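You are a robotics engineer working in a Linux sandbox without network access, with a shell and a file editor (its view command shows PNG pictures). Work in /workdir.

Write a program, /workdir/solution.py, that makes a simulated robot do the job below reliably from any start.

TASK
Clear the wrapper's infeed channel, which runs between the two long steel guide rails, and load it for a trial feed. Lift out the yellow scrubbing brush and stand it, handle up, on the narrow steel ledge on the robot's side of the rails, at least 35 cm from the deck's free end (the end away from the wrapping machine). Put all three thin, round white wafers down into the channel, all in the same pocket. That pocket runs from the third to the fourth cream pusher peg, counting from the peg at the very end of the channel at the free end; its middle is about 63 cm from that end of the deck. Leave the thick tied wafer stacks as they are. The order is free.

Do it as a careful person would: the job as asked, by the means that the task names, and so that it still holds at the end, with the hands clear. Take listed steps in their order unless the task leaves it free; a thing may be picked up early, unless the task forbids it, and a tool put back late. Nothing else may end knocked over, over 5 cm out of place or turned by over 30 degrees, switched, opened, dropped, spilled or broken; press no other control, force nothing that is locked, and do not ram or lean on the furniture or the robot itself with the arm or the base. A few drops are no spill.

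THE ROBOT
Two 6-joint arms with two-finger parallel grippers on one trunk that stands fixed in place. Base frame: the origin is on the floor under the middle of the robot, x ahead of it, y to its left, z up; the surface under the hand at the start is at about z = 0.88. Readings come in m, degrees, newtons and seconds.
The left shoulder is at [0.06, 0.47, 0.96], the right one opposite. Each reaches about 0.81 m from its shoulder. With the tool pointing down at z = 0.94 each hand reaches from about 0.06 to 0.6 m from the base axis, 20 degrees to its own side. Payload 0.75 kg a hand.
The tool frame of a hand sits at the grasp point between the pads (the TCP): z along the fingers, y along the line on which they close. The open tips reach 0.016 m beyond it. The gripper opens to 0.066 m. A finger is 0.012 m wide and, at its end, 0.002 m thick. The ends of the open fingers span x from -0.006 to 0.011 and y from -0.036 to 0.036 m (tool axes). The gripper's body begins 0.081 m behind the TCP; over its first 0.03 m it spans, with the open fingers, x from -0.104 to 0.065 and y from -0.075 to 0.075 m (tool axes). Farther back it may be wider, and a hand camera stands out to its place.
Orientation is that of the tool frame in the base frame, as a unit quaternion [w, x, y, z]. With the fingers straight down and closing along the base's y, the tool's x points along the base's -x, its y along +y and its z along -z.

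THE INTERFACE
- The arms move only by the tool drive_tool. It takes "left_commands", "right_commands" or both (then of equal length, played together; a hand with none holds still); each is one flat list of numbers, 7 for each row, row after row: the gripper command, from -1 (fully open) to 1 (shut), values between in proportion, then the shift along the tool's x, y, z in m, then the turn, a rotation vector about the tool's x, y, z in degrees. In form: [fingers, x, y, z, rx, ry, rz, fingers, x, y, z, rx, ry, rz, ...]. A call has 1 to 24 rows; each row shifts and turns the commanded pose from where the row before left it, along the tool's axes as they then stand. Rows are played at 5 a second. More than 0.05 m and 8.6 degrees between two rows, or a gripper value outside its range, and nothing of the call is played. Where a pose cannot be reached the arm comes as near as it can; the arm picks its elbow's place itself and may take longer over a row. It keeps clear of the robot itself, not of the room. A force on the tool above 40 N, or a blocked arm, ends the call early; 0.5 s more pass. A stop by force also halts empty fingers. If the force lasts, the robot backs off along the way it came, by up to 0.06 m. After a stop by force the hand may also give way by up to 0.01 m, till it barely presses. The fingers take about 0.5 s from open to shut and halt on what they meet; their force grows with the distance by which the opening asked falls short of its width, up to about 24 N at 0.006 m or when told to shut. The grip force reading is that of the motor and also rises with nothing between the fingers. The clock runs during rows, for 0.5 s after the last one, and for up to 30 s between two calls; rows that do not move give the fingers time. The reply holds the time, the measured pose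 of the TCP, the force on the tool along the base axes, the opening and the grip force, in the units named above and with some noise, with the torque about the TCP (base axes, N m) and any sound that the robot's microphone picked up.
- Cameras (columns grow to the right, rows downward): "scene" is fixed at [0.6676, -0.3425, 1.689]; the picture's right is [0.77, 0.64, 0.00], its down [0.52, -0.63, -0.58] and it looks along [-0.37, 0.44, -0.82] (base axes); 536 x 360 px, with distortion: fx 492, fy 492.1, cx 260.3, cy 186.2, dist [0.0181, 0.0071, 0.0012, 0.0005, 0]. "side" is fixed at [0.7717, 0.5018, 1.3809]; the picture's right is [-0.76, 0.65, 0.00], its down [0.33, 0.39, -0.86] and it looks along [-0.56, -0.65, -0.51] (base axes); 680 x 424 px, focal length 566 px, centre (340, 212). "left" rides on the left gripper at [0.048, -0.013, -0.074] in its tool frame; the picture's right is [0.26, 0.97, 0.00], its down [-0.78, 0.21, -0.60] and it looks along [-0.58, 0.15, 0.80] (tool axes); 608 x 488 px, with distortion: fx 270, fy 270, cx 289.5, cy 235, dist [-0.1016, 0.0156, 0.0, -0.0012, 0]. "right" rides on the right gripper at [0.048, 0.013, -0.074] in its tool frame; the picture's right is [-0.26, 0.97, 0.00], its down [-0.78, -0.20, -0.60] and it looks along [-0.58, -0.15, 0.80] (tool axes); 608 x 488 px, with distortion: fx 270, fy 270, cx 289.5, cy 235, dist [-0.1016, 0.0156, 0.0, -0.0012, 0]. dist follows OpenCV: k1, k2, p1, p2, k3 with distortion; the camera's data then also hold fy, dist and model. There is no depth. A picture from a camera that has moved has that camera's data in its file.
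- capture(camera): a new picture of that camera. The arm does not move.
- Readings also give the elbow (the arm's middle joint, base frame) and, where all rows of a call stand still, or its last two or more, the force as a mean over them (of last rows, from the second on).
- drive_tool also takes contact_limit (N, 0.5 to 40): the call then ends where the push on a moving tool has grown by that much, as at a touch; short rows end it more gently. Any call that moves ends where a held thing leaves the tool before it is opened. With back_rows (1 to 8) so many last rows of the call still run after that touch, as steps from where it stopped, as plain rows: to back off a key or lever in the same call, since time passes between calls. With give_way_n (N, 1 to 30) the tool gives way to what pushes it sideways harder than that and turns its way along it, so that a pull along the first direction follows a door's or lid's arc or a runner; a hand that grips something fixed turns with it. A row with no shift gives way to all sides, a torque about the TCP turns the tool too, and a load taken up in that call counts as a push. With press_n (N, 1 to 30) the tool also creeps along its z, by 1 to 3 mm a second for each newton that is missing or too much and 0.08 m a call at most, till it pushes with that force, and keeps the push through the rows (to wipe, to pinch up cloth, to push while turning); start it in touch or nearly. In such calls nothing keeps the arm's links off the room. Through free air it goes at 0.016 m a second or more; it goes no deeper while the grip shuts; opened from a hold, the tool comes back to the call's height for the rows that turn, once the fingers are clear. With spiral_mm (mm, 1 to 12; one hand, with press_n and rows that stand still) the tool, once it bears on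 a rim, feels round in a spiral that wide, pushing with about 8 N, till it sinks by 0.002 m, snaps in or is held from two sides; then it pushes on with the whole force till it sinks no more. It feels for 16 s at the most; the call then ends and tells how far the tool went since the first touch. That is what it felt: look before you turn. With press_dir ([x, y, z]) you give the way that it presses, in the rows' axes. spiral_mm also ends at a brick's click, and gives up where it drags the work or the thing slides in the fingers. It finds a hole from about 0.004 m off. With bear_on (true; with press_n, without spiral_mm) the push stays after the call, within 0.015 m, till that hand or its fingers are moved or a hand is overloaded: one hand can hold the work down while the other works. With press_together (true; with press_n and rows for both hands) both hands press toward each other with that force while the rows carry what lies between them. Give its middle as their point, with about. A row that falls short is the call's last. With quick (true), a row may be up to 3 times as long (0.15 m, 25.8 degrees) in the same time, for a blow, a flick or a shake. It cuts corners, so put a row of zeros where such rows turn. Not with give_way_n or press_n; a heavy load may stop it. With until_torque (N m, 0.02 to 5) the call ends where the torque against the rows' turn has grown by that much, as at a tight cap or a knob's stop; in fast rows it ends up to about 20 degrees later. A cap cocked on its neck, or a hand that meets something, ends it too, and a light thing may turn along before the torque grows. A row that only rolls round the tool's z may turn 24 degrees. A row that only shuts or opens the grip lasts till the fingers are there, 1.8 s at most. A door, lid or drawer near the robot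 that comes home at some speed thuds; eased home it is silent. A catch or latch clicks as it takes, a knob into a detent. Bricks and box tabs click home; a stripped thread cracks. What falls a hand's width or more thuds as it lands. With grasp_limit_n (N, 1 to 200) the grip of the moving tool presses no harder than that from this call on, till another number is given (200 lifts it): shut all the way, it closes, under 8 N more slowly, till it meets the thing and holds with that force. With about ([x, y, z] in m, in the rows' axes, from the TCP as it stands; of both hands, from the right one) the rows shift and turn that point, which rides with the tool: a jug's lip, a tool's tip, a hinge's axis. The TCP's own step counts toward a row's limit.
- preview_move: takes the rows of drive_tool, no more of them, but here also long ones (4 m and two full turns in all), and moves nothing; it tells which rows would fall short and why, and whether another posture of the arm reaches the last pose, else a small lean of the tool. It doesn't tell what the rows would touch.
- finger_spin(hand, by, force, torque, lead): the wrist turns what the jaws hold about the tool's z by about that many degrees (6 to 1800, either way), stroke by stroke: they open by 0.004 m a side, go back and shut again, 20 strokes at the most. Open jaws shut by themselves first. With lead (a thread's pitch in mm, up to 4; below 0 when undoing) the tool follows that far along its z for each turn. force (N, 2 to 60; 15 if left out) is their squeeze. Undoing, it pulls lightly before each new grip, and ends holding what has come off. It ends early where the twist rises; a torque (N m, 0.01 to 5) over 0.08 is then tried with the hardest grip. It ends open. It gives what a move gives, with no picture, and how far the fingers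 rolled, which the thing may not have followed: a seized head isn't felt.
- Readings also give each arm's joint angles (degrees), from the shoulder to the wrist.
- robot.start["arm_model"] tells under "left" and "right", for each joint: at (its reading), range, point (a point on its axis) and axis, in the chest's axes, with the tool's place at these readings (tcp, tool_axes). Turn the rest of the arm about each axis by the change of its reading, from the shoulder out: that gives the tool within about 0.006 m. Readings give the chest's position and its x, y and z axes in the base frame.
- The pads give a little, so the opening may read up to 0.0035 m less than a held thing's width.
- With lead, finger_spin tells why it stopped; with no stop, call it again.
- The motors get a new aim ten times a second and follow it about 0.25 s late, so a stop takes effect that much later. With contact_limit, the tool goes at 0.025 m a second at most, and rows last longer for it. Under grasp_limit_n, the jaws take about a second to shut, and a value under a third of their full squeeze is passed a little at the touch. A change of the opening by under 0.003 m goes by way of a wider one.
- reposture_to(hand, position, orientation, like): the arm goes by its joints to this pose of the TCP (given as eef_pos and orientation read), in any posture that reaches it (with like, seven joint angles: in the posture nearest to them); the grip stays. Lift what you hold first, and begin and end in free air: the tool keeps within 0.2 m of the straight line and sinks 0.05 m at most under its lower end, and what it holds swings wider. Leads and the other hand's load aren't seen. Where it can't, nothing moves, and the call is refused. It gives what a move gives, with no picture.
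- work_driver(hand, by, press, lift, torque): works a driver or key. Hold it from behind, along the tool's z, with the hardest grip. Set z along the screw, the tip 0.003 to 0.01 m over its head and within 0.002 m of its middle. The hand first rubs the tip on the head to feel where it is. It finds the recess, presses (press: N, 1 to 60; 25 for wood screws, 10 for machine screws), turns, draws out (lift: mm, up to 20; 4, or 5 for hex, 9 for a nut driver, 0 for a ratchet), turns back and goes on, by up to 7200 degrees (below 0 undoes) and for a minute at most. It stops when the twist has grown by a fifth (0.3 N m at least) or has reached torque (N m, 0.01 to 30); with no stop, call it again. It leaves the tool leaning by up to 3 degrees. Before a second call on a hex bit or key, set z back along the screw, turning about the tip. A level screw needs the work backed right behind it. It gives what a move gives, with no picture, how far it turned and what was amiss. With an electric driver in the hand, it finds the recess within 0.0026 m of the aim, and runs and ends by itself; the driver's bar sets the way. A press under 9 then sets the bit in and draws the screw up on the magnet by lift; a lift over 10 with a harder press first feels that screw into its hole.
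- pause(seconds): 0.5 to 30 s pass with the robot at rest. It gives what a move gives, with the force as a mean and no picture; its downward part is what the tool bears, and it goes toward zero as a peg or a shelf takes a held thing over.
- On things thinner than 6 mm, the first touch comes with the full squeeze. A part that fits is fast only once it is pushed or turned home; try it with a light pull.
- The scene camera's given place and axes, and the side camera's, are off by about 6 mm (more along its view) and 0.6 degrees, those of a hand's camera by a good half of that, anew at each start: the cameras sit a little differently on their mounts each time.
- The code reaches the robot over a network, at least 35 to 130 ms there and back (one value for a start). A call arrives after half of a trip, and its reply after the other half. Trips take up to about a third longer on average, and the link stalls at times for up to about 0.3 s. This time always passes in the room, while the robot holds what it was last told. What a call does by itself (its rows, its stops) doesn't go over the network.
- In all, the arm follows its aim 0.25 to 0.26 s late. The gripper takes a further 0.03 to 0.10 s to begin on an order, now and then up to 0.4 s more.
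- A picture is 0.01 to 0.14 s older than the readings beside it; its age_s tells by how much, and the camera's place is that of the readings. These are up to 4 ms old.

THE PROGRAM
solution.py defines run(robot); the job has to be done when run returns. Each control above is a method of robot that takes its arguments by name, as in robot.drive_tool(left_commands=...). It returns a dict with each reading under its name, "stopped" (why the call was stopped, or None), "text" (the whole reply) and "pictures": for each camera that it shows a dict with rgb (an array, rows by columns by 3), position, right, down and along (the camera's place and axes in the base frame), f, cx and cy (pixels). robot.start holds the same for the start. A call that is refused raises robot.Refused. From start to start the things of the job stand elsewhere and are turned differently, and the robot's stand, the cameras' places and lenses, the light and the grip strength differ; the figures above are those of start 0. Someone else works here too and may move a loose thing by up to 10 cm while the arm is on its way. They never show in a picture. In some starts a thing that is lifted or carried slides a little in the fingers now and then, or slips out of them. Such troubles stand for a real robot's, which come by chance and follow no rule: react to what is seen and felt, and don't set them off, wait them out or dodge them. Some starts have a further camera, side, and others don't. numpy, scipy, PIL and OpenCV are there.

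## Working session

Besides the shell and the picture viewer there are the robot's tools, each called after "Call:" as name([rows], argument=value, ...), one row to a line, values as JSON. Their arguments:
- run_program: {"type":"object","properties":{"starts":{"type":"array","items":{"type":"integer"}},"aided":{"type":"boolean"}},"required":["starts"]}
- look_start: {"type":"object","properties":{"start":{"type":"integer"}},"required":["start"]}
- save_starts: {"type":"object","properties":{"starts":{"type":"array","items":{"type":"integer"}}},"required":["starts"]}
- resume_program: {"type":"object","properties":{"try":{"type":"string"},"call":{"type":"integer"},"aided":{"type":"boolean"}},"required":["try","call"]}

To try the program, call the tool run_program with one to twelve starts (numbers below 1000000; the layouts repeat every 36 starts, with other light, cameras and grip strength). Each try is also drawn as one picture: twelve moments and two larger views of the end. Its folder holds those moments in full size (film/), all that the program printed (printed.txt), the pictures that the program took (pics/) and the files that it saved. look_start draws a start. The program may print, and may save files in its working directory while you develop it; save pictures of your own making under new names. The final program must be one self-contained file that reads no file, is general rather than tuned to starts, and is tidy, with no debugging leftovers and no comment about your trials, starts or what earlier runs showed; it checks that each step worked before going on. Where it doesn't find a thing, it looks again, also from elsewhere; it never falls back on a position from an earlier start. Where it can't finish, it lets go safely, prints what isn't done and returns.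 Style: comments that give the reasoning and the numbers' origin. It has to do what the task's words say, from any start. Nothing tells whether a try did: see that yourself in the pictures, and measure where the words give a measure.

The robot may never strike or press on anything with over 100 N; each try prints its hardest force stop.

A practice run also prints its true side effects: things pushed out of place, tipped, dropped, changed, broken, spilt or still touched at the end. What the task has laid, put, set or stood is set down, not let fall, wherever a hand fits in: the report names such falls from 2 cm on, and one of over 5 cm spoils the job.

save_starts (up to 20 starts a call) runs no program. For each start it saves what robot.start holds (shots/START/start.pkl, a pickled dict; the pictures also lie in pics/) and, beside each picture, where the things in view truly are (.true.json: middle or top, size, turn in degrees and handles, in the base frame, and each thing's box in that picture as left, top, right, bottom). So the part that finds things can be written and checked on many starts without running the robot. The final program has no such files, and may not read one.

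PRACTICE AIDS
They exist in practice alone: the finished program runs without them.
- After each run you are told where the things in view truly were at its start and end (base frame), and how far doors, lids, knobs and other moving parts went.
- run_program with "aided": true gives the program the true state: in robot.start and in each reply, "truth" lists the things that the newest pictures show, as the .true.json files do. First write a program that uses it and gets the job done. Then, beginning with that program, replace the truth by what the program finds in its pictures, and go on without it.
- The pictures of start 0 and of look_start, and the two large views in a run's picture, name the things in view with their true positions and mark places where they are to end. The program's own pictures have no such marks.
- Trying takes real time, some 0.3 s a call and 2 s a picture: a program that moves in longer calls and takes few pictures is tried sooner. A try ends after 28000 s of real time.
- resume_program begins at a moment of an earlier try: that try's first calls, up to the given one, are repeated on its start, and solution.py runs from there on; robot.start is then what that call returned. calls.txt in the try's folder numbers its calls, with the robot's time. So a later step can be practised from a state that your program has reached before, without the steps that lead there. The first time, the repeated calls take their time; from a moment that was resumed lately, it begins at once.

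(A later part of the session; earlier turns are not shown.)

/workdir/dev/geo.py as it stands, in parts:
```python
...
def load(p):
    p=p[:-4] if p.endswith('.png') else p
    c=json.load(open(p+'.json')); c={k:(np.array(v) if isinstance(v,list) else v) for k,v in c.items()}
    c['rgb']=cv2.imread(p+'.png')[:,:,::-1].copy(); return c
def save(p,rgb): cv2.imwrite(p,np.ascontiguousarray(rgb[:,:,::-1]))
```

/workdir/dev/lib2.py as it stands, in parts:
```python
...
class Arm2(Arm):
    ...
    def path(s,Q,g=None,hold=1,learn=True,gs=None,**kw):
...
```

```bash
cd /workdir; cat dev/e5.py dev/tips.py dev/geo.py; cat dev/cal.py
```

```text
def run(robot):
    L=Arm2(robot,'left',[0.99,-0.36,0.18,-3.34,0.8,2.44]); R=Arm2(robot,'right',[0.32,-0.04,0.05,-0.46,-0.32,2.86])
    def look(tag,*c):
        for x in c: L.snap(x)
        W=things(LOG[-1],'single sago wafer'); p=L.true()[0]; w=min(W,key=lambda t:np.linalg.norm(t[0]-p)); print('   ',tag,w); return np.array(w[0])
    tip=lambda t,R:t-R[:,2]*0.016
    try:
        R.joint(np.array([0,-20,80,0,100,0.]))
        z=unit([0.3,-0.68,-0.67]); B=frame(z,np.cross(z,[0,1.,0])); h=np.array([0.55,0.015,0.955])
        L.joint(L.ikq(h+[-0.02,0.03,0.08],B),g=-0.6)
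        L.line(h+[0,0.02,0.03]); L.line(h,step=0.01); L.settle()
        L.grip(1); L.line(h+[0,0,0.07],step=0.015)
        s=np.array([0.36,0.46,0.955]); L.line(s+[0,0,0.07]); L.line(s+[0,0,0.01],step=0.015); L.settle()
        L.line(s+[0,0,-0.005],step=0.004,learn=False); L.grip(-0.6); L.line(s+[0,0.0,0.1])
        for k,(w,dx) in enumerate((([0.395,0.118,0.884],0),([0.355,-0.089,0.884],-0.008))):
            w=np.array(w); D=frame(aim(-55,62),np.array([0.,1,0]))
            L.line(tip(w+[0.005,0,0.1],D),D,g=1); L.line(tip(w+[0.005,0,0.015],D)); L.settle()
            L.line(tip(w+[0.005,0,-0.005],D),step=0.005,learn=False); L.show('press')
            L.line(tip(np.array([0.288,0.06,0.879]),D),step=0.008,learn=False); L.show('drag'); look('drag','left')
            p=L.true()[0]; L.line([p[0],p[1],L.goal()[0][2]],learn=False); L.line(p+[0,0,0.02],step=0.004,learn=False); L.line(L.goal()[0]+[0,0,0.09]); c=look('up','left')
            beta=16; az=-15
            P=frame(aim(az,beta),np.array([0,0,1.])); hd=aim(az,0)
            tipL=c-hd*0.016; tipL[2]=0.870
            T=tipL-P[:,2]*0.016+P[:,1]*0.033
            L.line(T-hd*0.03+[0,0,0.1],P,g=-1); L.line(T-hd*0.03); L.settle(); L.show('pre')
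            L.line(T,step=0.008); L.settle(); L.show('in'); look('in','left')
            L.line(T+[0,0,1e-4],g1=0.8,step=1.3e-5,learn=False); L.grip(1); L.show('shut'); look('shut','left')
            L.line(T+[0.04,0,0.09],step=0.015); c=look('lift','left')
            p,Rm=L.true(); ct=Rm.T@(c-p); print('in tool',ct)
            th=45; Q=frame(aim(-80,th),np.array([0,0,1.])); cen=np.array([0.55+dx,0.03,0.882+0.004*k+0.037*np.sin(np.radians(th))])
            T=cen-Q@ct
            L.line(T+[-0.15,0,0.08],Q); L.line(T+[0,0.02,0.07]); L.settle(); L.show('over'); look('over','left','side')
            L.line(T,step=0.008); L.settle(); L.show('low'); look('low','left','side')
            L.line(T+[0,0,1e-4],g1=-0.0,step=1.3e-5,learn=False); L.show('open'); look('open','side')
            L.line(T,g1=-0.8,step=1.3e-5,learn=False); L.show('open2'); look('open2','left','side')
            L.line(T-aim(-80,20)*0.025,step=0.004); L.show('out'); look('out','side')
            L.line(T+[0,0.05,0.08]); look('end','side')
    finally:
        pickle.dump(TR,open('tr.pkl','wb')); print('end'+' '*1500+'.')
import sys; sys.path.insert(0,'dev')
from lib1 import *; from geo import *
from scipy.optimize import least_squares
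from scipy.ndimage import map_coordinates
V=[]
for s in range(36):
    d=start(s)
    for a in('left','right'):
        c=dict(d['pictures'][a]); R=q2R(d[a+'_orientation']); c['position']=R.T@(c['position']-d[a+'_eef_pos'])
        for k in('right','down','along'): c[k]=R.T@c[k]
        c['g']=cv2.GaussianBlur(np.log(c['rgb'].max(2)+10.).astype(np.float32),(0,0),0.8); c['arm']=a; V.append(c)
for a in(0,1): print(np.mean([v['position'] for v in V[a::2]],0),np.mean([v['along'] for v in V[a::2]],0),np.mean([v['right'] for v in V[a::2]],0))
T=np.array([[0.011,0.045,-0.008],[0.009,0.034,0.016],[-0.003,0.034,0.016],[-0.008,0.034,-0.025]])
def pts(T):
    P=[];D=[]
    for sy in(1,-1):
        for (a,b),n in zip(((0,1),(1,2),(2,3)),(8,3,10)):
            for t in np.linspace(.15,.85,n): P.append((T[a]+(T[b]-T[a])*t)*[1,sy,1]); D.append((T[b]-T[a])*[1,sy,1]*sy)
    return np.array(P),np.array(D)
def normals(c,P,D):
    u=proj(c,P); t=proj(c,P+D*.01)-u; t/=np.linalg.norm(t,axis=1)[:,None]; return u,np.c_[-t[:,1],t[:,0]]
def measure(c,T,t0):
    P,D=pts(T); u,n=normals(c,P-t0,D); k=np.arange(-4,4.1,.5)
    S=map_coordinates(c['g'],[u[:,1,None]+n[:,1,None]*k,u[:,0,None]+n[:,0,None]*k],order=1); G=S[:,2:]-S[:,:-2]; i=G.argmax(1)
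    return u+n*k[1:-1][i][:,None],n,G.max(1)>0.15
def coarse(c,T):
    P,D=pts(T); u,n=normals(c,P,D); g=np.arange(-.009,.0091,.001); G=np.array(np.meshgrid(g,g,g)).reshape(3,-1).T
    U=proj(c,P[None]-G[:,None]); f=lambda U:map_coordinates(c['g'],[U[...,1],U[...,0]],order=1)
    return G[np.clip(f(U+2.5*n)-f(U-2.5*n),-.3,.6).mean(1).argmax()]
ts=np.array([coarse(c,T) for c in V])
for it in range(4):
    M=[measure(c,T,t) for c,t in zip(V,ts)]
    def mk(x): return np.array([[0.011,x[0],-0.008],[x[1],x[2],0.016],[x[3],x[4],0.016],[x[5],x[6],-0.025]])
    def res(x):
        P,_=pts(mk(x)); t=x[7:].reshape(-1,3)
        return np.r_[np.concatenate([((proj(c,P-tt)-m[0])*m[1]).sum(1)*m[2] for c,tt,m in zip(V,t,M)]),t.ravel()/0.003]
    r=least_squares(res,np.r_[T[0,1],T[1,:2],T[2,:2],T[3,:2],ts.ravel()],loss='soft_l1',x_scale=1e-3,max_nfev=8); T=mk(r.x); ts=r.x[7:].reshape(-1,3)
    print(T.round(4).tolist(),np.median(np.abs(r.fun[:-216])).round(2),ts[::2].mean(0)*1e3,ts[1::2].mean(0)*1e3,ts.std(0)*1e3)
    if it==0: ts=np.array([coarse(c,T) for c in V])
print(ts[:2]*1e3); print(np.abs(ts).max(0)*1e3)
ims=[]
for c,t in list(zip(V,ts))[:4]:
    im=cv2.resize(c['rgb'][120:360,100:500],None,fx=2,fy=2)
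    for u in proj(c,pts(T)[0]-t): cv2.circle(im,(int((u[0]-99.5)*2),int((u[1]-119.5)*2)),2,(0,255,0),-1)
    ims.append(im)
save('pics/a.png',np.vstack([np.hstack(ims[:2])]))
c=V[0]
for u in((520,293),(560,300),(605,305),(430,470)):
    r=ray(c,[u])[0]; o=c['position']+ts[0]; print(u,[(o+r*(x-o[0])/r[0]).round(3) for x in(0.012,0.016)])
import numpy as np,cv2,pickle,json,glob
def proj(c,P):
    P=np.asarray(P,float); d=P-np.asarray(c['position'])
    z=d@np.asarray(c['along']); z=np.where(z>1e-3,z,np.nan)
    x=d@np.asarray(c['right'])/z; y=d@np.asarray(c['down'])/z
    k1,k2,p1,p2,k3=c.get('dist',np.zeros(5))
    r2=x*x+y*y; f=1+k1*r2+k2*r2*r2+k3*r2**3
    xd=x*f+2*p1*x*y+p2*(r2+2*x*x); yd=y*f+p1*(r2+2*y*y)+2*p2*x*y
    return np.stack([c['f']*xd+c['cx'],c.get('fy',c['f'])*yd+c['cy']],-1)
def ray(c,uv):
    K=np.array([[c['f'],0,c['cx']],[0,c.get('fy',c['f']),c['cy']],[0,0,1]],float)
    n=cv2.undistortPointsIter(np.asarray(uv,float).reshape(-1,1,2),K,np.asarray(c.get('dist',np.zeros(5)),float),None,None,(3,40,1e-7)).reshape(-1,2)
    return n[:,:1]*np.asarray(c['right'])+n[:,1:]*np.asarray(c['down'])+np.asarray(c['along'])
def onz(c,uv,z):
    r=ray(c,uv); p=np.asarray(c['position']); return p+r*((z-p[2])/r[:,2:])
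def rect(c,z,x0,x1,y0,y1,res):
    X,Y=np.meshgrid(np.arange(x0,x1,res),np.arange(y0,y1,res),indexing='ij')
    uv=np.nan_to_num(proj(c,np.stack([X,Y,X*0+z],-1)),nan=-9).astype(np.float32)
    return cv2.remap(c['rgb'],uv[...,0],uv[...,1],cv2.INTER_CUBIC)
def start(s): return pickle.load(open(f'/workdir/shots/{s}/start.pkl','rb'))
def load(p):
    p=p[:-4] if p.endswith('.png') else p
    c=json.load(open(p+'.json')); c={k:(np.array(v) if isinstance(v,list) else v) for k,v in c.items()}
    c['rgb']=cv2.imread(p+'.png')[:,:,::-1].copy(); return c
def save(p,rgb): cv2.imwrite(p,np.ascontiguousarray(rgb[:,:,::-1]))
import sys; sys.path.insert(0,'dev')
from lib1 import *; from geo import *
from scipy.optimize import least_squares
LOG,LAG=pickle.load(open(sys.argv[1],'rb'))
W=np.array([[0.303,-0.206],[0.355,-0.089],[0.395,0.118]])
OBS=[]
for k,l in enumerate(LOG):
    c=l['pic']; g=c['rgb'].min(2); m=(g>195).astype(np.uint8); m=cv2.morphologyEx(m,cv2.MORPH_OPEN,np.ones((3,3)))
    for ct in cv2.findContours(m,cv2.RETR_EXTERNAL,cv2.CHAIN_APPROX_NONE)[0]:
        ct=ct[:,0].astype(float)
        if len(ct)<60 or ct.min()<2 or ct[:,0].max()>605 or ct[:,1].max()>485: continue
        P=onz(c,ct,0.883)[:,:2]
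        if not np.isfinite(P).all(): continue
        A=np.c_[2*P,np.ones(len(P))]; b=np.linalg.lstsq(A,(P**2).sum(1),rcond=None)[0]; r=np.sqrt(b[2]+b[0]**2+b[1]**2); e=(np.linalg.norm(P-b[:2],axis=1)-r)
        d=np.linalg.norm(W-b[:2],axis=1)
        if d.min()<0.04 and 0.031<r<0.044 and e.std()<0.0013 and np.abs(e).max()<0.004:
            rr=ray(c,ct[::max(1,len(ct)//30)])@l['R']; OBS.append((k,d.argmin(),rr))
print(len(OBS))
def axes(s,q):
    A=Rz(s*q[0]); B=A@Ry(q[1]); C=B@Ry(q[2]); D=C@Rz(s*q[3]); E=D@Ry(q[4]); R=E@Rz(s*q[5])
    o=np.array([0.06,-s*0.47,0.96]); el=o+B@UP; w=el+C[:,2]*FORE
    return o,el,w,[s*A[:,2],A[:,1],A[:,1],s*C[:,2],D[:,1],s*R[:,2]],R
def grav(s,q):
    o,el,w,ax,R=axes(s,q); g=np.array([0,0,-9.81])
    M=[(0.8,o+(el-o)*.7,1),(0.75,el+(w-el)*.6,2),(0.8,w+R@[-0.008,0,0.075],5)]; piv=[o,o,el,w,w,w]
    return np.array([sum(np.cross(c-piv[j],m*g)@ax[j] for m,c,n in M if n>=j) for j in range(6)])
for s,nm in((-1,'left'),(1,'right')):
    O=[o for o in OBS if LOG[o[0]]['arm']==nm]; ks=sorted(set(o[0] for o in O))
    l=LOG[ks[0]]; cam=l['R'].T@(l['pic']['position']-l['p'])
    Gr={k:grav(s,LOG[k]['q']) for k in ks}; Sg={k:np.sign(LAG[2*k][3]-LAG[2*k][1]) for k in ks}
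    print(nm,len(O),len(ks),cam,'grav range',np.min(list(Gr.values()),0),np.max(list(Gr.values()),0))
    def res(x,use):
        x=x*use; out=[]; C=Rot.from_rotvec(x[6:9],degrees=True).as_matrix()
        T={k:fk(s,LOG[k]['q']+x[:6]+x[12:18]*Gr[k]+x[18:24]*np.tanh(Gr[k]/0.03)+x[24:30]*Sg[k]) for k in ks}
        for k,i,rr in O:
            p,R=T[k]; o=p+R@(cam+x[9:12]*1e-3); d=rr@(R@C).T; P=o+d*((0.883-o[2])/d[:,2:])
            out.append((np.linalg.norm(P[:,:2]-W[i],axis=1)-0.037-x[30]*1e-3)*1e3)
        return np.r_[np.concatenate(out),x/np.r_[[3]*6,[.4]*3,[3]*3,[3]*6,[1]*12,1]]
    for name,idx in(('none',[]),('camrot',[6,7,8]),('cam',range(6,12)),('joint',range(6)),('joint+cam',range(12)),('+flex',range(18)),('+play',list(range(12))+list(range(18,24))),('+dir',list(range(12))+list(range(24,30))),('all',range(30))):
        use=np.zeros(31); use[list(idx)]=1; use[30]=1
        r=least_squares(res,np.zeros(31),args=(use,),loss='soft_l1'); x=r.x*use
        print('%-10s rms %.2f'%(name,res(x,use)[:-31].std()),*[np.round(x[i:i+6],2) for i in range(0,31,6) if use[i:i+6].any()])
```

```bash
cd /workdir; cat dev/summ.py dev/tile.py dev/show.sh dev/offs.json; python3 dev/summ.py; cat shots/0/pics/000_scene.true.json | head -c 2500; ls runs/009_start0/pics | head -50
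```

```text
import json,glob,pickle,sys
for s in range(36):
    try: d=pickle.load(open(f'shots/{s}/start.pkl','rb'))
    except: continue
    T={}
    for f in glob.glob(f'shots/{s}/pics/*.true.json'):
        for t in json.load(open(f))['things']:
            c=t.get('centre',t.get('top'))
            T[(t['name'],tuple(c))]=t
    print('==',s,list(d['pictures']), d['left_eef_pos'],d['right_eef_pos'])
    for n in ['scrubbing brush','single sago wafer','rear ledge','tail feed pocket','chain pusher']:
        print('   ',n[:8],[ (list(k[1]),t.get('yaw')) if n!='single sago wafer' and n!='chain pusher' else list(k[1][:2]) for k,t in sorted(T.items()) if k[0]==n], set(tuple(t.get('size',())) for k,t in T.items() if k[0]==n) if n in('scrubbing brush','single sago wafer') else '')
    o=set(k[0] for k in T)-set(['scrubbing brush','single sago wafer','rear ledge','tail feed pocket','chain pusher','chain carrier','wafer crumb'])
    if o: print(o)
import sys,cv2,numpy as np,os
out=sys.argv[1]; nc=int(sys.argv[2]); fs=sys.argv[3:]
ims=[cv2.imread(f) for f in fs]
H=max(i.shape[0] for i in ims); W=max(i.shape[1] for i in ims)
T=[]
for i,f in zip(ims,fs):
    t=np.zeros((H,W,3),np.uint8); t[:i.shape[0],:i.shape[1]]=i; cv2.putText(t,os.path.basename(f)[:-4],(5,18),0,0.55,(0,255,0),1); T.append(t)
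while len(T)%nc: T.append(T[0]*0)
im=np.vstack([np.hstack(T[i:i+nc]) for i in range(0,len(T),nc)])
s=float(os.environ.get('S',1))
if s!=1: im=cv2.resize(im,None,fx=s,fy=s,interpolation=cv2.INTER_AREA if s<1 else cv2.INTER_CUBIC)
cv2.imwrite(out,im)
#!/bin/bash
d=$(ls -d /workdir/runs/* | tail -1); cut -c1-${C:-220} $d/printed.txt | sed 's/  */ /g'
{"0": [0.55, 0.0275], "1": [0.6000000000000001, 0.0775], "2": [0.55, -0.0225], "3": [0.65, 0.2275], "4": [0.6000000000000001, 0.0775], "5": [0.65, -0.1725], "6": [0.55, -0.0725], "7": [0.65, 0.2275], "8": [0.55, -0.0725], "9": [0.65, 0.2275], "10": [0.65, 0.2275], "11": [0.55, -0.0725], "12": [0.6000000000000001, -0.1225], "13": [0.6000000000000001, -0.2225], "14": [0.55, 0.0275], "15": [0.55, 0.1275], "16": [0.55, -0.0725], "17": [0.55, 0.2275], "18": [0.6000000000000001, -0.1225], "19": [0.55, 0.0275], "20": [0.6000000000000001, -0.0725], "21": [0.6000000000000001, -0.2225], "22": [0.55, 0.0275], "23": [0.6000000000000001, 0.1775], "24": [0.55, -0.0725], "25": [0.55, -0.1725], "26": [0.55, 0.1275], "27": [0.55, 0.0275], "28": [0.55, 0.1275], "29": [0.55, -0.1725], "30": [0.55, 0.0275], "31": [0.55, -0.0725], "32": [0.65, 0.1275], "33": [0.55, 0.2275], "34": [0.7, 0.2775], "35": [0.55, 0.0275]}== 0 ['scene', 'right', 'left', 'side'] [0.2756, 0.0928, 1.1093] [0.3133, -0.1651, 1.1106]
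    scrubbin [([0.55, 0.022, 0.922], 90.0)] {(0.163, 0.063, 0.084)}
    single s [[0.303, -0.206], [0.355, -0.089], [0.395, 0.118]] {(0.074, 0.074, 0.004)}
    rear led [([0.355, 0.32, 0.88], 90.0)] 
    tail fee [([0.55, 0.027, 0.88], 90.0)] 
    chain pu [[0.55, -0.295], [0.55, -0.08], [0.55, 0.135], [0.55, 0.35]] 
== 1 ['scene', 'right', 'left', 'side'] [0.2366, 0.6727, 1.1287] [0.273, -0.0977, 1.1103]
    scrubbin [([0.6, 0.072, 0.922], 90.0)] {(0.163, 0.063, 0.084)}
    single s [[0.364, -0.153], [0.397, 0.223], [0.407, 0.009]] {(0.074, 0.074, 0.004)}
    rear led [([0.405, 0.37, 0.88], 90.0)] 
    tail fee [] 
    chain pu [[0.6, -0.245], [0.6, -0.03], [0.6, 0.615]] 
{'medium tied wafer stack', 'long tied wafer stack'}
== 2 ['scene', 'right', 'left', 'side'] [0.3965, 0.4692, 1.1065] [0.3372, -0.2477, 1.1109]
    scrubbin [([0.55, -0.028, 0.922], 90.0)] {(0.163, 0.063, 0.084)}
    single s [[0.31, -0.243], [0.381, -0.362], [0.392, -0.125]] {(0.074, 0.074, 0.004)}
    rear led [([0.355, 0.27, 0.88], 90.0)] 
    tail fee [([0.55, -0.023, 0.88], 90.0)] 
    chain pu [[0.55, -0.345], [0.55, -0.13], [0.55, 0.3], [0.55, 0.515]] 
{'medium tied wafer stack', 'sliding guide rail', 'fanned tied wafer stack', 'long tied wafer stack'}
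== 3 ['scene', 'right', 'left', 'side'] [0.3259, 0.2626, 1.1115] [0.2845, -0.058, 1.1087]
    scrubbin [([0.65, 0.222, 0.922], 90.0)] {(0.163, 0.063, 0.084)}
    single s [[0.48, 0.152], [0.497, -0.088], [0.498, 0.045]] {(0.074, 0.074, 0.004)}
    rear led [([0.455, 0.52, 0.88], 90.0)] 
    tail fee [([0.65, 0.227, 0.88], 90.0)] 
    chain pu [[0.65, -0.095], [0.65, 0.12], [0.65, 0.335]] 
== 4 ['scene', 'right', 'left', 'side'] [0.2674, 0.1141, 1.11] [0.2711, -0.1029, 1.1099]
    scrubbin [([0.6, 0.072, 0.922], 90.0)] {(0.163, 0.063, 0.084)}
    single s [[0.369, -0.153], [0.373, -0.051], [0.408, 0.15]] {(0.074, 0.074, 0.004)}
    rear led [([0.405, 0.37, 0.88], 90.0)] 
    tail fee [([0.6, 0.077, 0.88], 90.0)] 
    chain pu [[0.6, -0.245], [0.6, -0.03], [0.6, 0.185]] 
== 5 ['scene', 'right', 'left', 'side'] [0.2826, 0.0655, 1.1096] [0.2878, -0.2059, 1.111]
    scrubbin [([0.653, -0.167, 0.922], 88.0)] {(0.163, 0.063, 0.084)}
    single s [[0.472, -0.088], [0.483, 0.068], [0.485, -0.219]] {(0.074, 0.074, 0.004)}
    rear led [([0.455, 0.12, 0.88], 90.0)] 
    tail fee [] 
    chain pu [[0.65, -0.28], [0.65, -0.065], [0.65, 0.15]] 
{'fanned tied wafer stack'}
== 6 ['scene', 'right', 'left', 'side'] [0.2793, 0.0795, 1.1091] [0.305, -0.1793, 1.1108]
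    scrubbin [([0.55, -0.078, 0.922], 90.0)] {(0.163, 0.063, 0.084)}
    single s [[0.322, 0.118], [0.348, 0.237], [0.365, -0.223]] {(0.074, 0.074, 0.004)}
    rear led [([0.355, 0.22, 0.88], 90.0)] 
    tail fee [([0.55, -0.073, 0.88], 90.0)] 
    chain pu [[0.55, -0.395], [0.55, -0.18], [0.55, 0.035], [0.55, 0.25]] 
{'sliding guide rail', 'fanned tied wafer stack'}
== 7 ['scene', 'right', 'left', 'side'] [0.2898, 0.204, 1.1108] [0.3008, -0.4702, 1.1579]
    scrubbin [([0.65, 0.222, 0.922], 90.0)] {(0.163, 0.063, 0.084)}
    single s [[0.41, 0.189], [0.416, -0.063], [0.467, 0.036]] {(0.074, 0.074, 0.004)}
    rear led [([0.455, 0.52, 0.88], 90.0)] 
    tail fee [([0.65, 0.227, 0.88], 90.0)] 
    chain pu [[0.65, 0.12]] 
== 8 ['scene', 'right', 'left', 'side'] [0.2842, 0.06, 1.1094] [0.2906, -0.2027, 1.1106]
    scrubbin [([0.55, -0.078, 0.922], 90.0)] {(0.163, 0.063, 0.084)}
    single s [[0.34, 0.154], [0.375, -0.175], [0.375, -0.045]] {(0.074, 0.074, 0.004)}
    rear led [([0.355, 0.22, 0.88], 90.0)] 
    tail fee [([0.55, -0.073, 0.88], 90.0)] 
    chain pu [[0.55, -0.395], [0.55, -0.18], [0.55, 0.035], [0.55, 0.25]] 
{'fanned tied wafer stack'}
== 9 ['scene', 'right', 'left', 'side'] [0.2672, 0.7683, 1.1033] [0.2866, -0.0454, 1.1088]
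    scrubbin [([0.65, 0.222, 0.922], 90.0)] {(0.163, 0.063, 0.084)}
    single s [[0.425, 0.142], [0.471, -0.003], [0.485, -0.113]] {(0.074, 0.074, 0.004)}
    rear led [([0.455, 0.52, 0.88], 90.0)] 
    tail fee [] 
    chain pu [[0.65, -0.095], [0.65, 0.765]] 
{'medium tied wafer stack', 'long tied wafer stack'}
== 10 ['scene', 'right', 'left', 'side'] [0.2839, 0.2124, 1.1378] [0.2885, -0.0348, 1.1092]
    scrubbin [([0.65, 0.222, 0.922], 90.0)] {(0.163, 0.063, 0.084)}
    single s [[0.482, 0.109], [0.484, -0.006], [0.493, -0.117]] {(0.074, 0.074, 0.004)}
    rear led [([0.455, 0.52, 0.88], 90.0)] 
    tail fee [([0.65, 0.227, 0.88], 90.0)] 
    chain pu [[0.65, -0.095]] 
== 11 ['scene', 'right', 'left', 'side'] [0.2749, 0.093, 1.1096] [0.3069, -0.7402, 1.0968]
    scrubbin [([0.55, -0.078, 0.922], 90.0)] {(0.163, 0.063, 0.084)}
    single s [[0.314, -0.184], [0.339, 0.035], [0.4, 0.178]] {(0.074, 0.074, 0.004)}
    rear led [([0.355, 0.22, 0.88], 90.0)] 
    tail fee [([0.55, -0.073, 0.88], 90.0)] 
    chain pu [[0.55, -0.609], [0.55, 0.035], [0.55, 0.25]] 
{'fanned tied wafer stack'}
== 12 ['scene', 'right', 'left', 'side'] [0.2874, 0.0416, 1.1088] [0.3017, -0.1858, 1.1111]
    scrubbin [([0.6, -0.128, 0.922], 90.0)] {(0.163, 0.063, 0.084)}
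    single s [[0.373, 0.061], [0.379, -0.089], [0.391, -0.219]] {(0.074, 0.074, 0.004)}
    rear led [([0.405, 0.17, 0.88], 90.0)] 
    tail fee [] 
    chain pu [[0.6, -0.23], [0.6, -0.015], [0.6, 0.2]] 
{'fanned tied wafer stack'}
== 13 ['scene', 'right', 'left', 'side'] [0.3969, 0.4698, 1.1068] [0.3752, -0.343, 1.1111]
    scrubbin [([0.6, -0.228, 0.922], 90.0)] {(0.163, 0.063, 0.084)}
    single s [[0.363, -0.257], [0.404, -0.154], [0.409, 0.067]] {(0.074, 0.074, 0.004)}
    rear led [([0.405, 0.07, 0.88], 90.0)] 
    tail fee [([0.6, -0.223, 0.88], 90.0)] 
    chain pu [[0.6, -0.546], [0.6, -0.33], [0.6, -0.115], [0.6, 0.315], [0.6, 0.53]] 
{'short tied wafer stack', 'medium tied wafer stack', 'fanned tied wafer stack', 'long tied wafer stack'}
== 14 ['scene', 'right', 'left', 'side'] [0.2866, 0.2083, 1.1344] [0.279, -0.0813, 1.1096]
    scrubbin [([0.55, 0.022, 0.922], 90.0)] {(0.163, 0.063, 0.084)}
    single s [[0.32, 0.191], [0.379, 0.306], [0.395, -0.05]] {(0.074, 0.074, 0.004)}
    rear led [([0.355, 0.32, 0.88], 90.0)] 
    tail fee [] 
    chain pu [[0.55, -0.295], [0.55, -0.08], [0.55, 0.135], [0.55, 0.35]] 
{'sliding guide rail', 'fanned tied wafer stack'}
== 15 ['scene', 'right', 'left', 'side'] [0.3058, 0.7409, 1.0958] [0.2681, -0.1107, 1.1106]
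    scrubbin [([0.55, 0.122, 0.922], 90.0)] {(0.163, 0.063, 0.084)}
    single s [[0.338, 0.096], [0.371, -0.211], [0.39, -0.028]] {(0.074, 0.074, 0.004)}
    rear led [([0.355, 0.42, 0.88], 90.0)] 
    tail fee [] 
    chain pu [[0.55, -0.195], [0.55, 0.02], [0.55, 0.665], [0.55, 0.88]] 
{'short tied wafer stack', 'medium tied wafer stack', 'fanned tied wafer stack', 'long tied wafer stack'}
== 16 ['scene', 'right', 'left', 'side'] [0.2787, 0.082, 1.1099] [0.302, -0.7449, 1.0958]
    scrubbin [([0.55, -0.078, 0.922], 90.0)] {(0.163, 0.063, 0.084)}
    single s [[0.313, 0.142], [0.354, 0.029], [0.374, -0.188]] {(0.074, 0.074, 0.004)}
    rear led [([0.355, 0.22, 0.88], 90.0)] 
    tail fee [] 
    chain pu [[0.55, -0.608], [0.55, -0.18], [0.55, 0.035], [0.55, 0.25]] 
{'fanned tied wafer stack'}
== 17 ['scene', 'right', 'left', 'side'] [0.3787, 0.3295, 1.1113] [0.285, -0.0546, 1.1089]
    scrubbin [([0.55, 0.222, 0.922], 90.0)] {(0.163, 0.063, 0.084)}
    single s [[0.325, 0.017], [0.329, 0.145], [0.386, -0.109]] {(0.074, 0.074, 0.004)}
    rear led [([0.355, 0.52, 0.88], 90.0)] 
    tail fee [([0.55, 0.227, 0.88], 90.0)] 
    chain pu [[0.55, -0.308], [0.55, -0.095], [0.55, 0.12], [0.55, 0.239], [0.55, 0.335], [0.55, 0.55]] 
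{'sliding guide rail', 'fanned tied wafer stack', 'long tied wafer stack'}
== 18 ['scene', 'right', 'left', 'side'] [0.2852, 0.0523, 1.1093] [0.3344, -0.2517, 1.111]
    scrubbin [([0.6, -0.128, 0.922], 90.0)] {(0.163, 0.063, 0.084)}
    single s [[0.361, -0.013], [0.374, -0.223], [0.422, 0.158]] {(0.074, 0.074, 0.004)}
    rear led [([0.405, 0.17, 0.88], 90.0)] 
    tail fee [([0.6, -0.123, 0.88], 90.0)] 
    chain pu [[0.6, -0.445], [0.6, -0.23], [0.6, -0.015], [0.6, 0.2]] 
{'fanned tied wafer stack'}
== 19 ['scene', 'right', 'left', 'side'] [0.2769, 0.087, 1.1101] [0.2688, -0.1086, 1.1099]
    scrubbin [([0.55, 0.022, 0.922], 90.0)] {(0.163, 0.063, 0.084)}
    single s [[0.312, -0.242], [0.36, 0.116], [0.371, -0.114]] {(0.074, 0.074, 0.004)}
    rear led [([0.355, 0.32, 0.88], 90.0)] 
    tail fee [([0.55, 0.027, 0.88], 90.0)] 
    chain pu [[0.55, -0.295], [0.55, -0.08], [0.55, 0.135], [0.55, 0.35]] 
== 20 ['scene', 'right', 'left', 'side'] [0.277, 0.0869, 1.11] [0.3202, -0.7266, 1.0946]
    scrubbin [([0.6, -0.078, 0.922], 90.0)] {(0.163, 0.063, 0.084)}
    single s [[0.362, -0.103], [0.378, 0.194], [0.422, 0.064]] {(0.074, 0.074, 0.004)}
    rear led [([0.405, 0.22, 0.88], 90.0)] 
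    tail fee [([0.6, -0.073, 0.88], 90.0)] 
    chain pu [[0.6, -0.609], [0.6, 0.035], [0.6, 0.25]] 
{'fanned tied wafer stack'}
== 21 ['scene', 'right', 'left', 'side'] [0.2889, 0.0325, 1.1066] [0.2718, -0.2274, 1.1689]
    scrubbin [([0.6, -0.228, 0.922], 90.0)] {(0.163, 0.063, 0.084)}
    single s [[0.369, -0.136], [0.402, -0.244], [0.45, 0.006]] {(0.074, 0.074, 0.004)}
    rear led [([0.405, 0.07, 0.88], 90.0)] 
    tail fee [([0.6, -0.223, 0.88], 90.0)] 
    chain pu [[0.6, -0.115], [0.6, 0.1]] 
{'fanned tied wafer stack'}
== 22 ['scene', 'right', 'left', 'side'] [0.3657, 0.6708, 1.0959] [0.3155, -0.1621, 1.1105]
    scrubbin [([0.55, 0.022, 0.922], 90.0)] {(0.163, 0.063, 0.084)}
    single s [[0.309, -0.263], [0.34, -0.166], [0.389, -0.052]] {(0.074, 0.074, 0.004)}
    rear led [([0.355, 0.32, 0.88], 90.0)] 
    tail fee [([0.55, 0.027, 0.88], 90.0)] 
    chain pu [[0.55, -0.295], [0.55, -0.08], [0.55, 0.565], [0.55, 0.78]] 
{'short tied wafer stack', 'medium tied wafer stack', 'fanned tied wafer stack', 'long tied wafer stack'}
== 23 ['scene', 'right', 'left', 'side'] [0.294, 0.1978, 1.1107] [0.282, -0.0693, 1.1096]
    scrubbin [([0.6, 0.172, 0.922], 90.0)] {(0.163, 0.063, 0.084)}
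    single s [[0.375, -0.032], [0.385, 0.071], [0.412, 0.185]] {(0.074, 0.074, 0.004)}
    rear led [([0.405, 0.47, 0.88], 90.0)] 
    tail fee [] 
    chain pu [[0.6, -0.145], [0.6, 0.07], [0.6, 0.285]] 
== 24 ['scene', 'right', 'left', 'side'] [0.2658, 0.1171, 1.1101] [0.3105, -0.1711, 1.1101]
    scrubbin [([0.544, -0.092, 0.922], -91.0)] {(0.163, 0.063, 0.084)}
    single s [[0.341, -0.061], [0.355, 0.035], [0.38, 0.139]] {(0.074, 0.074, 0.004)}
    rear led [([0.355, 0.22, 0.88], 90.0)] 
    tail fee [([0.55, -0.073, 0.88], 90.0)] 
    chain pu [[0.55, -0.395], [0.55, -0.18], [0.55, -0.062], [0.55, 0.035], [0.55, 0.25]] 
{'sliding guide rail', 'fanned tied wafer stack'}
== 25 ['scene', 'right', 'left', 'side'] [0.3967, 0.4696, 1.1269] [0.3157, -0.2748, 1.1319]
    scrubbin [([0.55, -0.178, 0.922], 90.0)] {(0.163, 0.063, 0.084)}
    single s [[0.317, -0.236], [0.319, -0.124], [0.356, 0.126]] {(0.074, 0.074, 0.004)}
    rear led [([0.355, 0.12, 0.88], 90.0)] 
    tail fee [([0.55, -0.173, 0.88], 90.0)] 
    chain pu [[0.55, -0.495], [0.55, -0.28], [0.55, -0.065], [0.55, 0.365], [0.55, 0.58]] 
{'short tied wafer stack', 'medium tied wafer stack', 'fanned tied wafer stack', 'long tied wafer stack'}
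== 26 ['scene', 'right', 'left', 'side'] [0.3077, 0.1756, 1.1099] [0.2665, -0.1152, 1.1426]
    scrubbin [([0.55, 0.122, 0.922], 90.0)] {(0.163, 0.063, 0.084)}
    single s [[0.386, -0.207], [0.399, -0.055], [0.402, 0.114]] {(0.074, 0.074, 0.004)}
    rear led [([0.355, 0.42, 0.88], 90.0)] 
    tail fee [([0.55, 0.127, 0.88], 90.0)] 
    chain pu [[0.55, -0.195], [0.55, 0.02], [0.55, 0.235], [0.55, 0.45]] 
== 27 ['scene', 'right', 'left', 'side'] [0.2685, 0.11, 1.1106] [0.2623, -0.1231, 1.1102]
    scrubbin [([0.55, 0.022, 0.922], 90.0)] {(0.163, 0.063, 0.084)}
    single s [[0.352, 0.098], [0.359, -0.275], [0.386, -0.034]] {(0.074, 0.074, 0.004)}
    rear led [([0.355, 0.32, 0.88], 90.0)] 
    tail fee [] 
    chain pu [[0.55, -0.295], [0.55, -0.08], [0.55, 0.135], [0.55, 0.35]] 
{'fanned tied wafer stack'}
== 28 ['scene', 'right', 'left', 'side'] [0.3255, 0.2637, 1.1113] [0.2859, -0.0501, 1.1093]
    scrubbin [([0.55, 0.122, 0.922], 90.0)] {(0.163, 0.063, 0.084)}
    single s [[0.311, -0.171], [0.38, 0.074], [0.384, 0.196]] {(0.074, 0.074, 0.004)}
    rear led [([0.355, 0.42, 0.88], 90.0)] 
    tail fee [([0.55, 0.127, 0.88], 90.0)] 
    chain pu [[0.55, -0.195], [0.55, 0.02], [0.55, 0.235], [0.55, 0.45]] 
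{'sliding guide rail', 'fanned tied wafer stack'}
== 29 ['scene', 'right', 'left', 'side'] [0.3968, 0.4702, 1.1077] [0.379, -0.373, 1.1114]
    scrubbin [([0.552, -0.187, 0.922], 99.0)] {(0.163, 0.063, 0.084)}
    single s [[0.333, -0.437], [0.369, 0.009], [0.391, -0.311]] {(0.074, 0.074, 0.004)}
    rear led [([0.355, 0.12, 0.88], 90.0)] 
    tail fee [] 
    chain pu [[0.55, -0.495], [0.55, -0.28], [0.55, 0.365], [0.55, 0.58]] 
{'short tied wafer stack', 'medium tied wafer stack', 'fanned tied wafer stack', 'long tied wafer stack'}
== 30 ['scene', 'right', 'left', 'side'] [0.3425, 0.7025, 1.0979] [0.2684, -0.1097, 1.1105]
    scrubbin [([0.55, 0.022, 0.922], 90.0)] {(0.163, 0.063, 0.084)}
    single s [[0.311, 0.081], [0.389, -0.076], [0.392, -0.218]] {(0.074, 0.074, 0.004)}
    rear led [([0.355, 0.32, 0.88], 90.0)] 
    tail fee [] 
    chain pu [[0.55, -0.295], [0.55, -0.08], [0.55, 0.135], [0.55, 0.78], [0.55, 0.994]] 
{'short tied wafer stack', 'medium tied wafer stack', 'fanned tied wafer stack', 'long tied wafer stack'}
== 31 ['scene', 'right', 'left', 'side'] [0.2769, 0.0877, 1.1099] [0.3096, -0.7373, 1.0992]
    scrubbin [([0.55, -0.078, 0.922], 90.0)] {(0.163, 0.063, 0.084)}
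    single s [[0.339, -0.125], [0.378, 0.008], [0.397, 0.165]] {(0.074, 0.074, 0.004)}
    rear led [([0.355, 0.22, 0.88], 90.0)] 
    tail fee [([0.55, -0.073, 0.88], 90.0)] 
    chain pu [[0.55, -0.608], [0.55, -0.18], [0.55, 0.035], [0.55, 0.25]] 
{'fanned tied wafer stack'}
== 32 ['scene', 'right', 'left', 'side'] [0.3026, 0.1848, 1.1111] [0.2871, -0.0446, 1.1092]
    scrubbin [([0.65, 0.122, 0.922], 90.0)] {(0.163, 0.063, 0.084)}
    single s [[0.403, -0.028], [0.444, 0.203], [0.5, -0.078]] {(0.074, 0.074, 0.004)}
    rear led [([0.455, 0.42, 0.88], 90.0)] 
    tail fee [([0.65, 0.127, 0.88], 90.0)] 
    chain pu [[0.65, 0.02], [0.65, 0.235]] 
== 33 ['scene', 'right', 'left', 'side'] [0.2889, 0.303, 1.1847] [0.3009, -0.4699, 1.1581]
    scrubbin [([0.543, 0.246, 0.922], 90.0)] {(0.163, 0.063, 0.084)}
    single s [[0.329, 0.321], [0.353, 0.135], [0.367, -0.023]] {(0.074, 0.074, 0.004)}
    rear led [([0.355, 0.52, 0.88], 90.0)] 
    tail fee [([0.55, 0.227, 0.88], 90.0)] 
    chain pu [[0.55, -0.309], [0.55, 0.12], [0.55, 0.335]] 
== 34 ['scene', 'right', 'left', 'side'] [0.3561, 0.2737, 1.1109] [0.3004, -0.4704, 1.1578]
    scrubbin [([0.7, 0.272, 0.922], 90.0)] {(0.163, 0.063, 0.084)}
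    single s [[0.46, 0.301], [0.472, -0.057], [0.542, 0.053]] {(0.074, 0.074, 0.004)}
    rear led [([0.505, 0.57, 0.88], 90.0)] 
    tail fee [] 
    chain pu [[0.7, 0.17], [0.7, 0.385]] 
== 35 ['scene', 'right', 'left', 'side'] [0.2764, 0.0896, 1.1375] [0.3137, -0.1651, 1.1112]
    scrubbin [([0.55, 0.022, 0.922], 90.0)] {(0.163, 0.063, 0.084)}
    single s [[0.329, 0.124], [0.34, -0.221], [0.394, -0.015]] {(0.074, 0.074, 0.004)}
    rear led [([0.355, 0.32, 0.88], 90.0)] 
    tail fee [([0.55, 0.027, 0.88], 90.0)] 
    chain pu [[0.55, -0.295], [0.55, -0.08], [0.55, 0.135]] 
{"time_s": 0.0, "things": [{"name": "scrubbing brush", "centre": [0.55, 0.022, 0.922], "size": [0.163, 0.063, 0.084], "yaw": 90.0, "tilt": 0, "foot_top_z": [0.88, 0.964], "handles": [[0.55, 0.012, 0.955]], "box": [307, 245, 376, 329]}, {"name": "rear ledge", "top": [0.355, 0.32, 0.88], "size": [1.26, 0.14], "yaw": 90.0}, {"name": "single sago wafer", "centre": [0.395, 0.118, 0.882], "size": [0.074, 0.074, 0.004], "yaw": -166.0, "tilt": 0, "foot_top_z": [0.88, 0.884], "box": [284, 188, 323, 221]}, {"name": "tail feed pocket", "top": [0.55, 0.027, 0.88], "size": [0.196, 0.078], "yaw": 90.0}, {"name": "single sago wafer", "centre": [0.355, -0.089, 0.882], "size": [0.074, 0.074, 0.004], "yaw": 59.0, "tilt": 0, "foot_top_z": [0.88, 0.884], "box": [195, 249, 238, 287]}, {"name": "single sago wafer", "centre": [0.303, -0.206, 0.882], "size": [0.074, 0.074, 0.004], "yaw": -84.0, "tilt": 0, "foot_top_z": [0.88, 0.884], "box": [125, 278, 170, 320]}, {"name": "wafer crumb", "centre": [0.452, 0.162, 0.926], "size": [0.008, 0.005, 0.002], "yaw": 95.0, "tilt": 0, "foot_top_z": [0.925, 0.927]}, {"name": "chain pusher", "centre": [0.55, -0.08, 0.882], "moves": "slides", "axis": [0.0, 0.0, 1.0], "now": -0.0, "shut_open":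 [-0.104, 0.004], "box": [303, 322, 313, 343]}, {"name": "chain pusher", "centre": [0.55, -0.295, 0.882], "moves": "slides", "axis": [0.0, 0.0, 1.0], "now": -0.0, "shut_open": [-0.104, 0.004]}, {"name": "chain pusher", "centre": [0.55, 0.135, 0.882], "moves": "slides", "axis": [0.0, 0.0, 1.0], "now": -0.0, "shut_open": [-0.104, 0.004], "box": [372, 231, 384, 254]}, {"name": "chain carrier", "centre": [0.546, -0.08, 0.794], "moves": "slides", "axis": [0.0, 1.0, 0.0], "now": 0.0, "shut_open": [-0.46, 1.653], "box": [295, 337, 306, 357]}, {"name": "chain pusher", "centre": [0.55, 0.35, 0.882], "moves": "slides", "axis": [0.0, 0.0, 1.0], "now": -0.0, "shut_open": [-0.104, 0.004], "box": [426, 159, 441, 184]}, {"name": "chain carrier", "centre": [0.546, 0.253, 0.794], "moves": "slides", "axis": [0.0, 1.0, 0.0], "now": 0.0, "shut_open": [-0.793, 1.32], "box": [389, 205, 409, 235]}]}000_left.json
000_left.png
000_right.json
000_right.png
000_scene.json
000_scene.png
000_side.json
000_side.png
029_left.json
029_left.png
034_left.json
034_left.png
046_left.json
046_left.png
051_left.json
051_left.png
053_left.json
053_left.png
056_left.json
056_left.png
057_side.json
057_side.png
060_left.json
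060_left.png
061_side.json
061_side.png
1044_side.json
1044_side.png
1046_left.json
1046_left.png
1047_side.json
1047_side.png
1049_side.json
1049_side.png
1051_side.json
1051_side.png
1059_left.json
1059_left.png
1063_left.json
1063_left.png
1073_left.json
1073_left.png
1076_left.json
1076_left.png
1078_left.json
1078_left.png
1085_left.json
1085_left.png
1086_side.json
1086_side.png
```

View /workdir/start0/pics/000_scene.png

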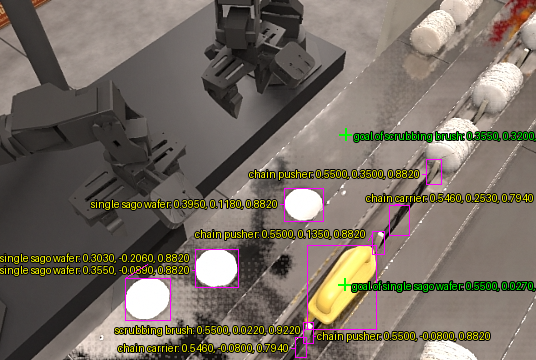

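View /workdir/start0/pics/000_side.png

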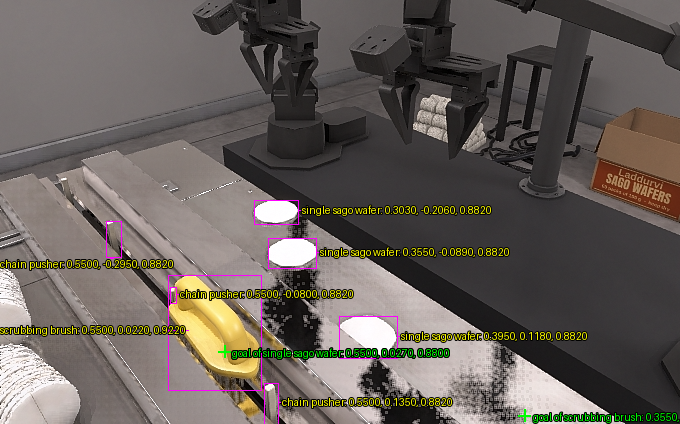

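```bash
cd /workdir; cat dev/e3.py; python3 - <<'E'
import pickle,sys,numpy as np,cv2
sys.path.insert(0,'dev')
from geo import *
LOG,LAG=pickle.load(open('runs/006_start0/log.pkl','rb'))
ims=[l['pic']['rgb'] for l in LOG[0:60:5]]
im=np.vstack([np.hstack(ims[i:i+4]) for i in range(0,12,4)])
save('pics/a.png',cv2.resize(im,None,fx=0.7,fy=0.7,interpolation=cv2.INTER_AREA))
for l in LOG[0:60:5]: print(l['arm'],l['q'],l['pic']['position'],l['pic']['along'])
E
```

```text
def run(robot):
    rng=np.random.default_rng(1)
    W=np.array([t['centre'] for t in robot.start['truth'] if t['name']=='single sago wafer']); mid=W.mean(0)
    LAG=[]
    A={n:Arm(robot,n) for n in('left','right')}
    for a in A.values(): a.goq(np.array([0,-20,80,0,100,0.]))
    for a in A.values():
        k=0
        while k<30:
            # camera looks at the wafers from a random direction with a random roll
            look=Rz(rng.uniform(-100,100))@Ry(180-rng.uniform(0,55))@Rz(rng.uniform(-180,180))
            Rc=np.array([[0.26,0.97,0],[-0.78,0.21,-0.6],[-0.58,0.15,0.8]]).T
            R=Rot.from_matrix(look@Rx(-18)@Rc.T).as_matrix()
            p=mid+rng.uniform(-.04,.04,3)*[1,1,0]-look[:,2]*rng.uniform(0.27,0.4)-R@[0.048,0,-0.074]
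            q=ik(a.s,p,R)
            if q is None or p[2]<1.0 or q[4]<15 or abs(q[3])>120 or abs(q[0])>88 or R[2,2]>-0.2 or abs(q[5]-a.qc[5])>150: continue
            if min(fk(a.s,a.qc+(q-a.qc)*t)[0][2] for t in np.linspace(0,1,10))<1.0: continue
            q0=a.q; a.goq(q,hold=1); LAG.append((a.s,q0,a.qc,a.q,a.F)); a.snap(); k+=1
            q0=a.q; a.goq(q+rng.choice([-1,1],6)*4,hold=1); LAG.append((a.s,q0,a.qc,a.q,a.F))
        a.goq(np.array([0,-20,80,0,100,0.]))
    pickle.dump((LOG,LAG),open('log.pkl','wb'))
    print('end'+' '*1500)
left [  83.4   12.5   69.6  -36.4   79.  -105. ] [0.2242 0.0321 1.2147] [ 0.0188 -0.2846 -0.9585]
left [44.8  7.7 69.7 24.1 94.4 -3.7] [0.2716 0.1761 1.1968] [ 0.3193 -0.6553 -0.6846]
left [ 6.240e+01 -5.000e-01  1.028e+02  1.000e-01  4.260e+01 -2.900e+00] [0.2263 0.1266 1.0652] [ 0.5437 -0.7758 -0.3203]
left [  87.2    3.5  101.8  -58.1   55.8 -129.4] [0.1837 0.0265 1.1427] [ 0.3944  0.0178 -0.9188]
left [  85.5   35.8   43.1  -45.    91.9 -165.1] [ 0.2107 -0.0906  1.1625] [ 0.3132  0.4132 -0.8551]
left [ 88.3  22.6  58.8 -36.7  96.4 -50.1] [0.167  0.0488 1.172 ] [ 0.2476 -0.5174 -0.8191]
right [  70.3   12.3   58.6  -25.9   95.1 -108.5] [ 0.2991 -0.1006  1.2499] [-0.1053  0.267  -0.9579]
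right [ 40.7 -30.1 125.7  28.8  39.2 146.6] [ 0.2837 -0.2317  1.1774] [-0.0596  0.3307 -0.9419]
right [ 83.5 -16.1 121.  -40.7  50.2 160.4] [ 0.141  -0.1102  1.1063] [ 0.6669 -0.2103 -0.7149]
right [61.5 -6.9 94.6 -7.9 80.7 41.3] [ 0.1926 -0.1761  1.1433] [ 0.7507  0.1439 -0.6448]
right [ 86.5 -23.2 125.4 -39.5  54.6 156. ] [ 0.121  -0.1449  1.1115] [ 0.6942 -0.2052 -0.6899]
right [51.9 -6.1 88.6  7.2 82.6 57.6] [ 0.2215 -0.1614  1.1848] [ 0.607   0.0158 -0.7946]
```

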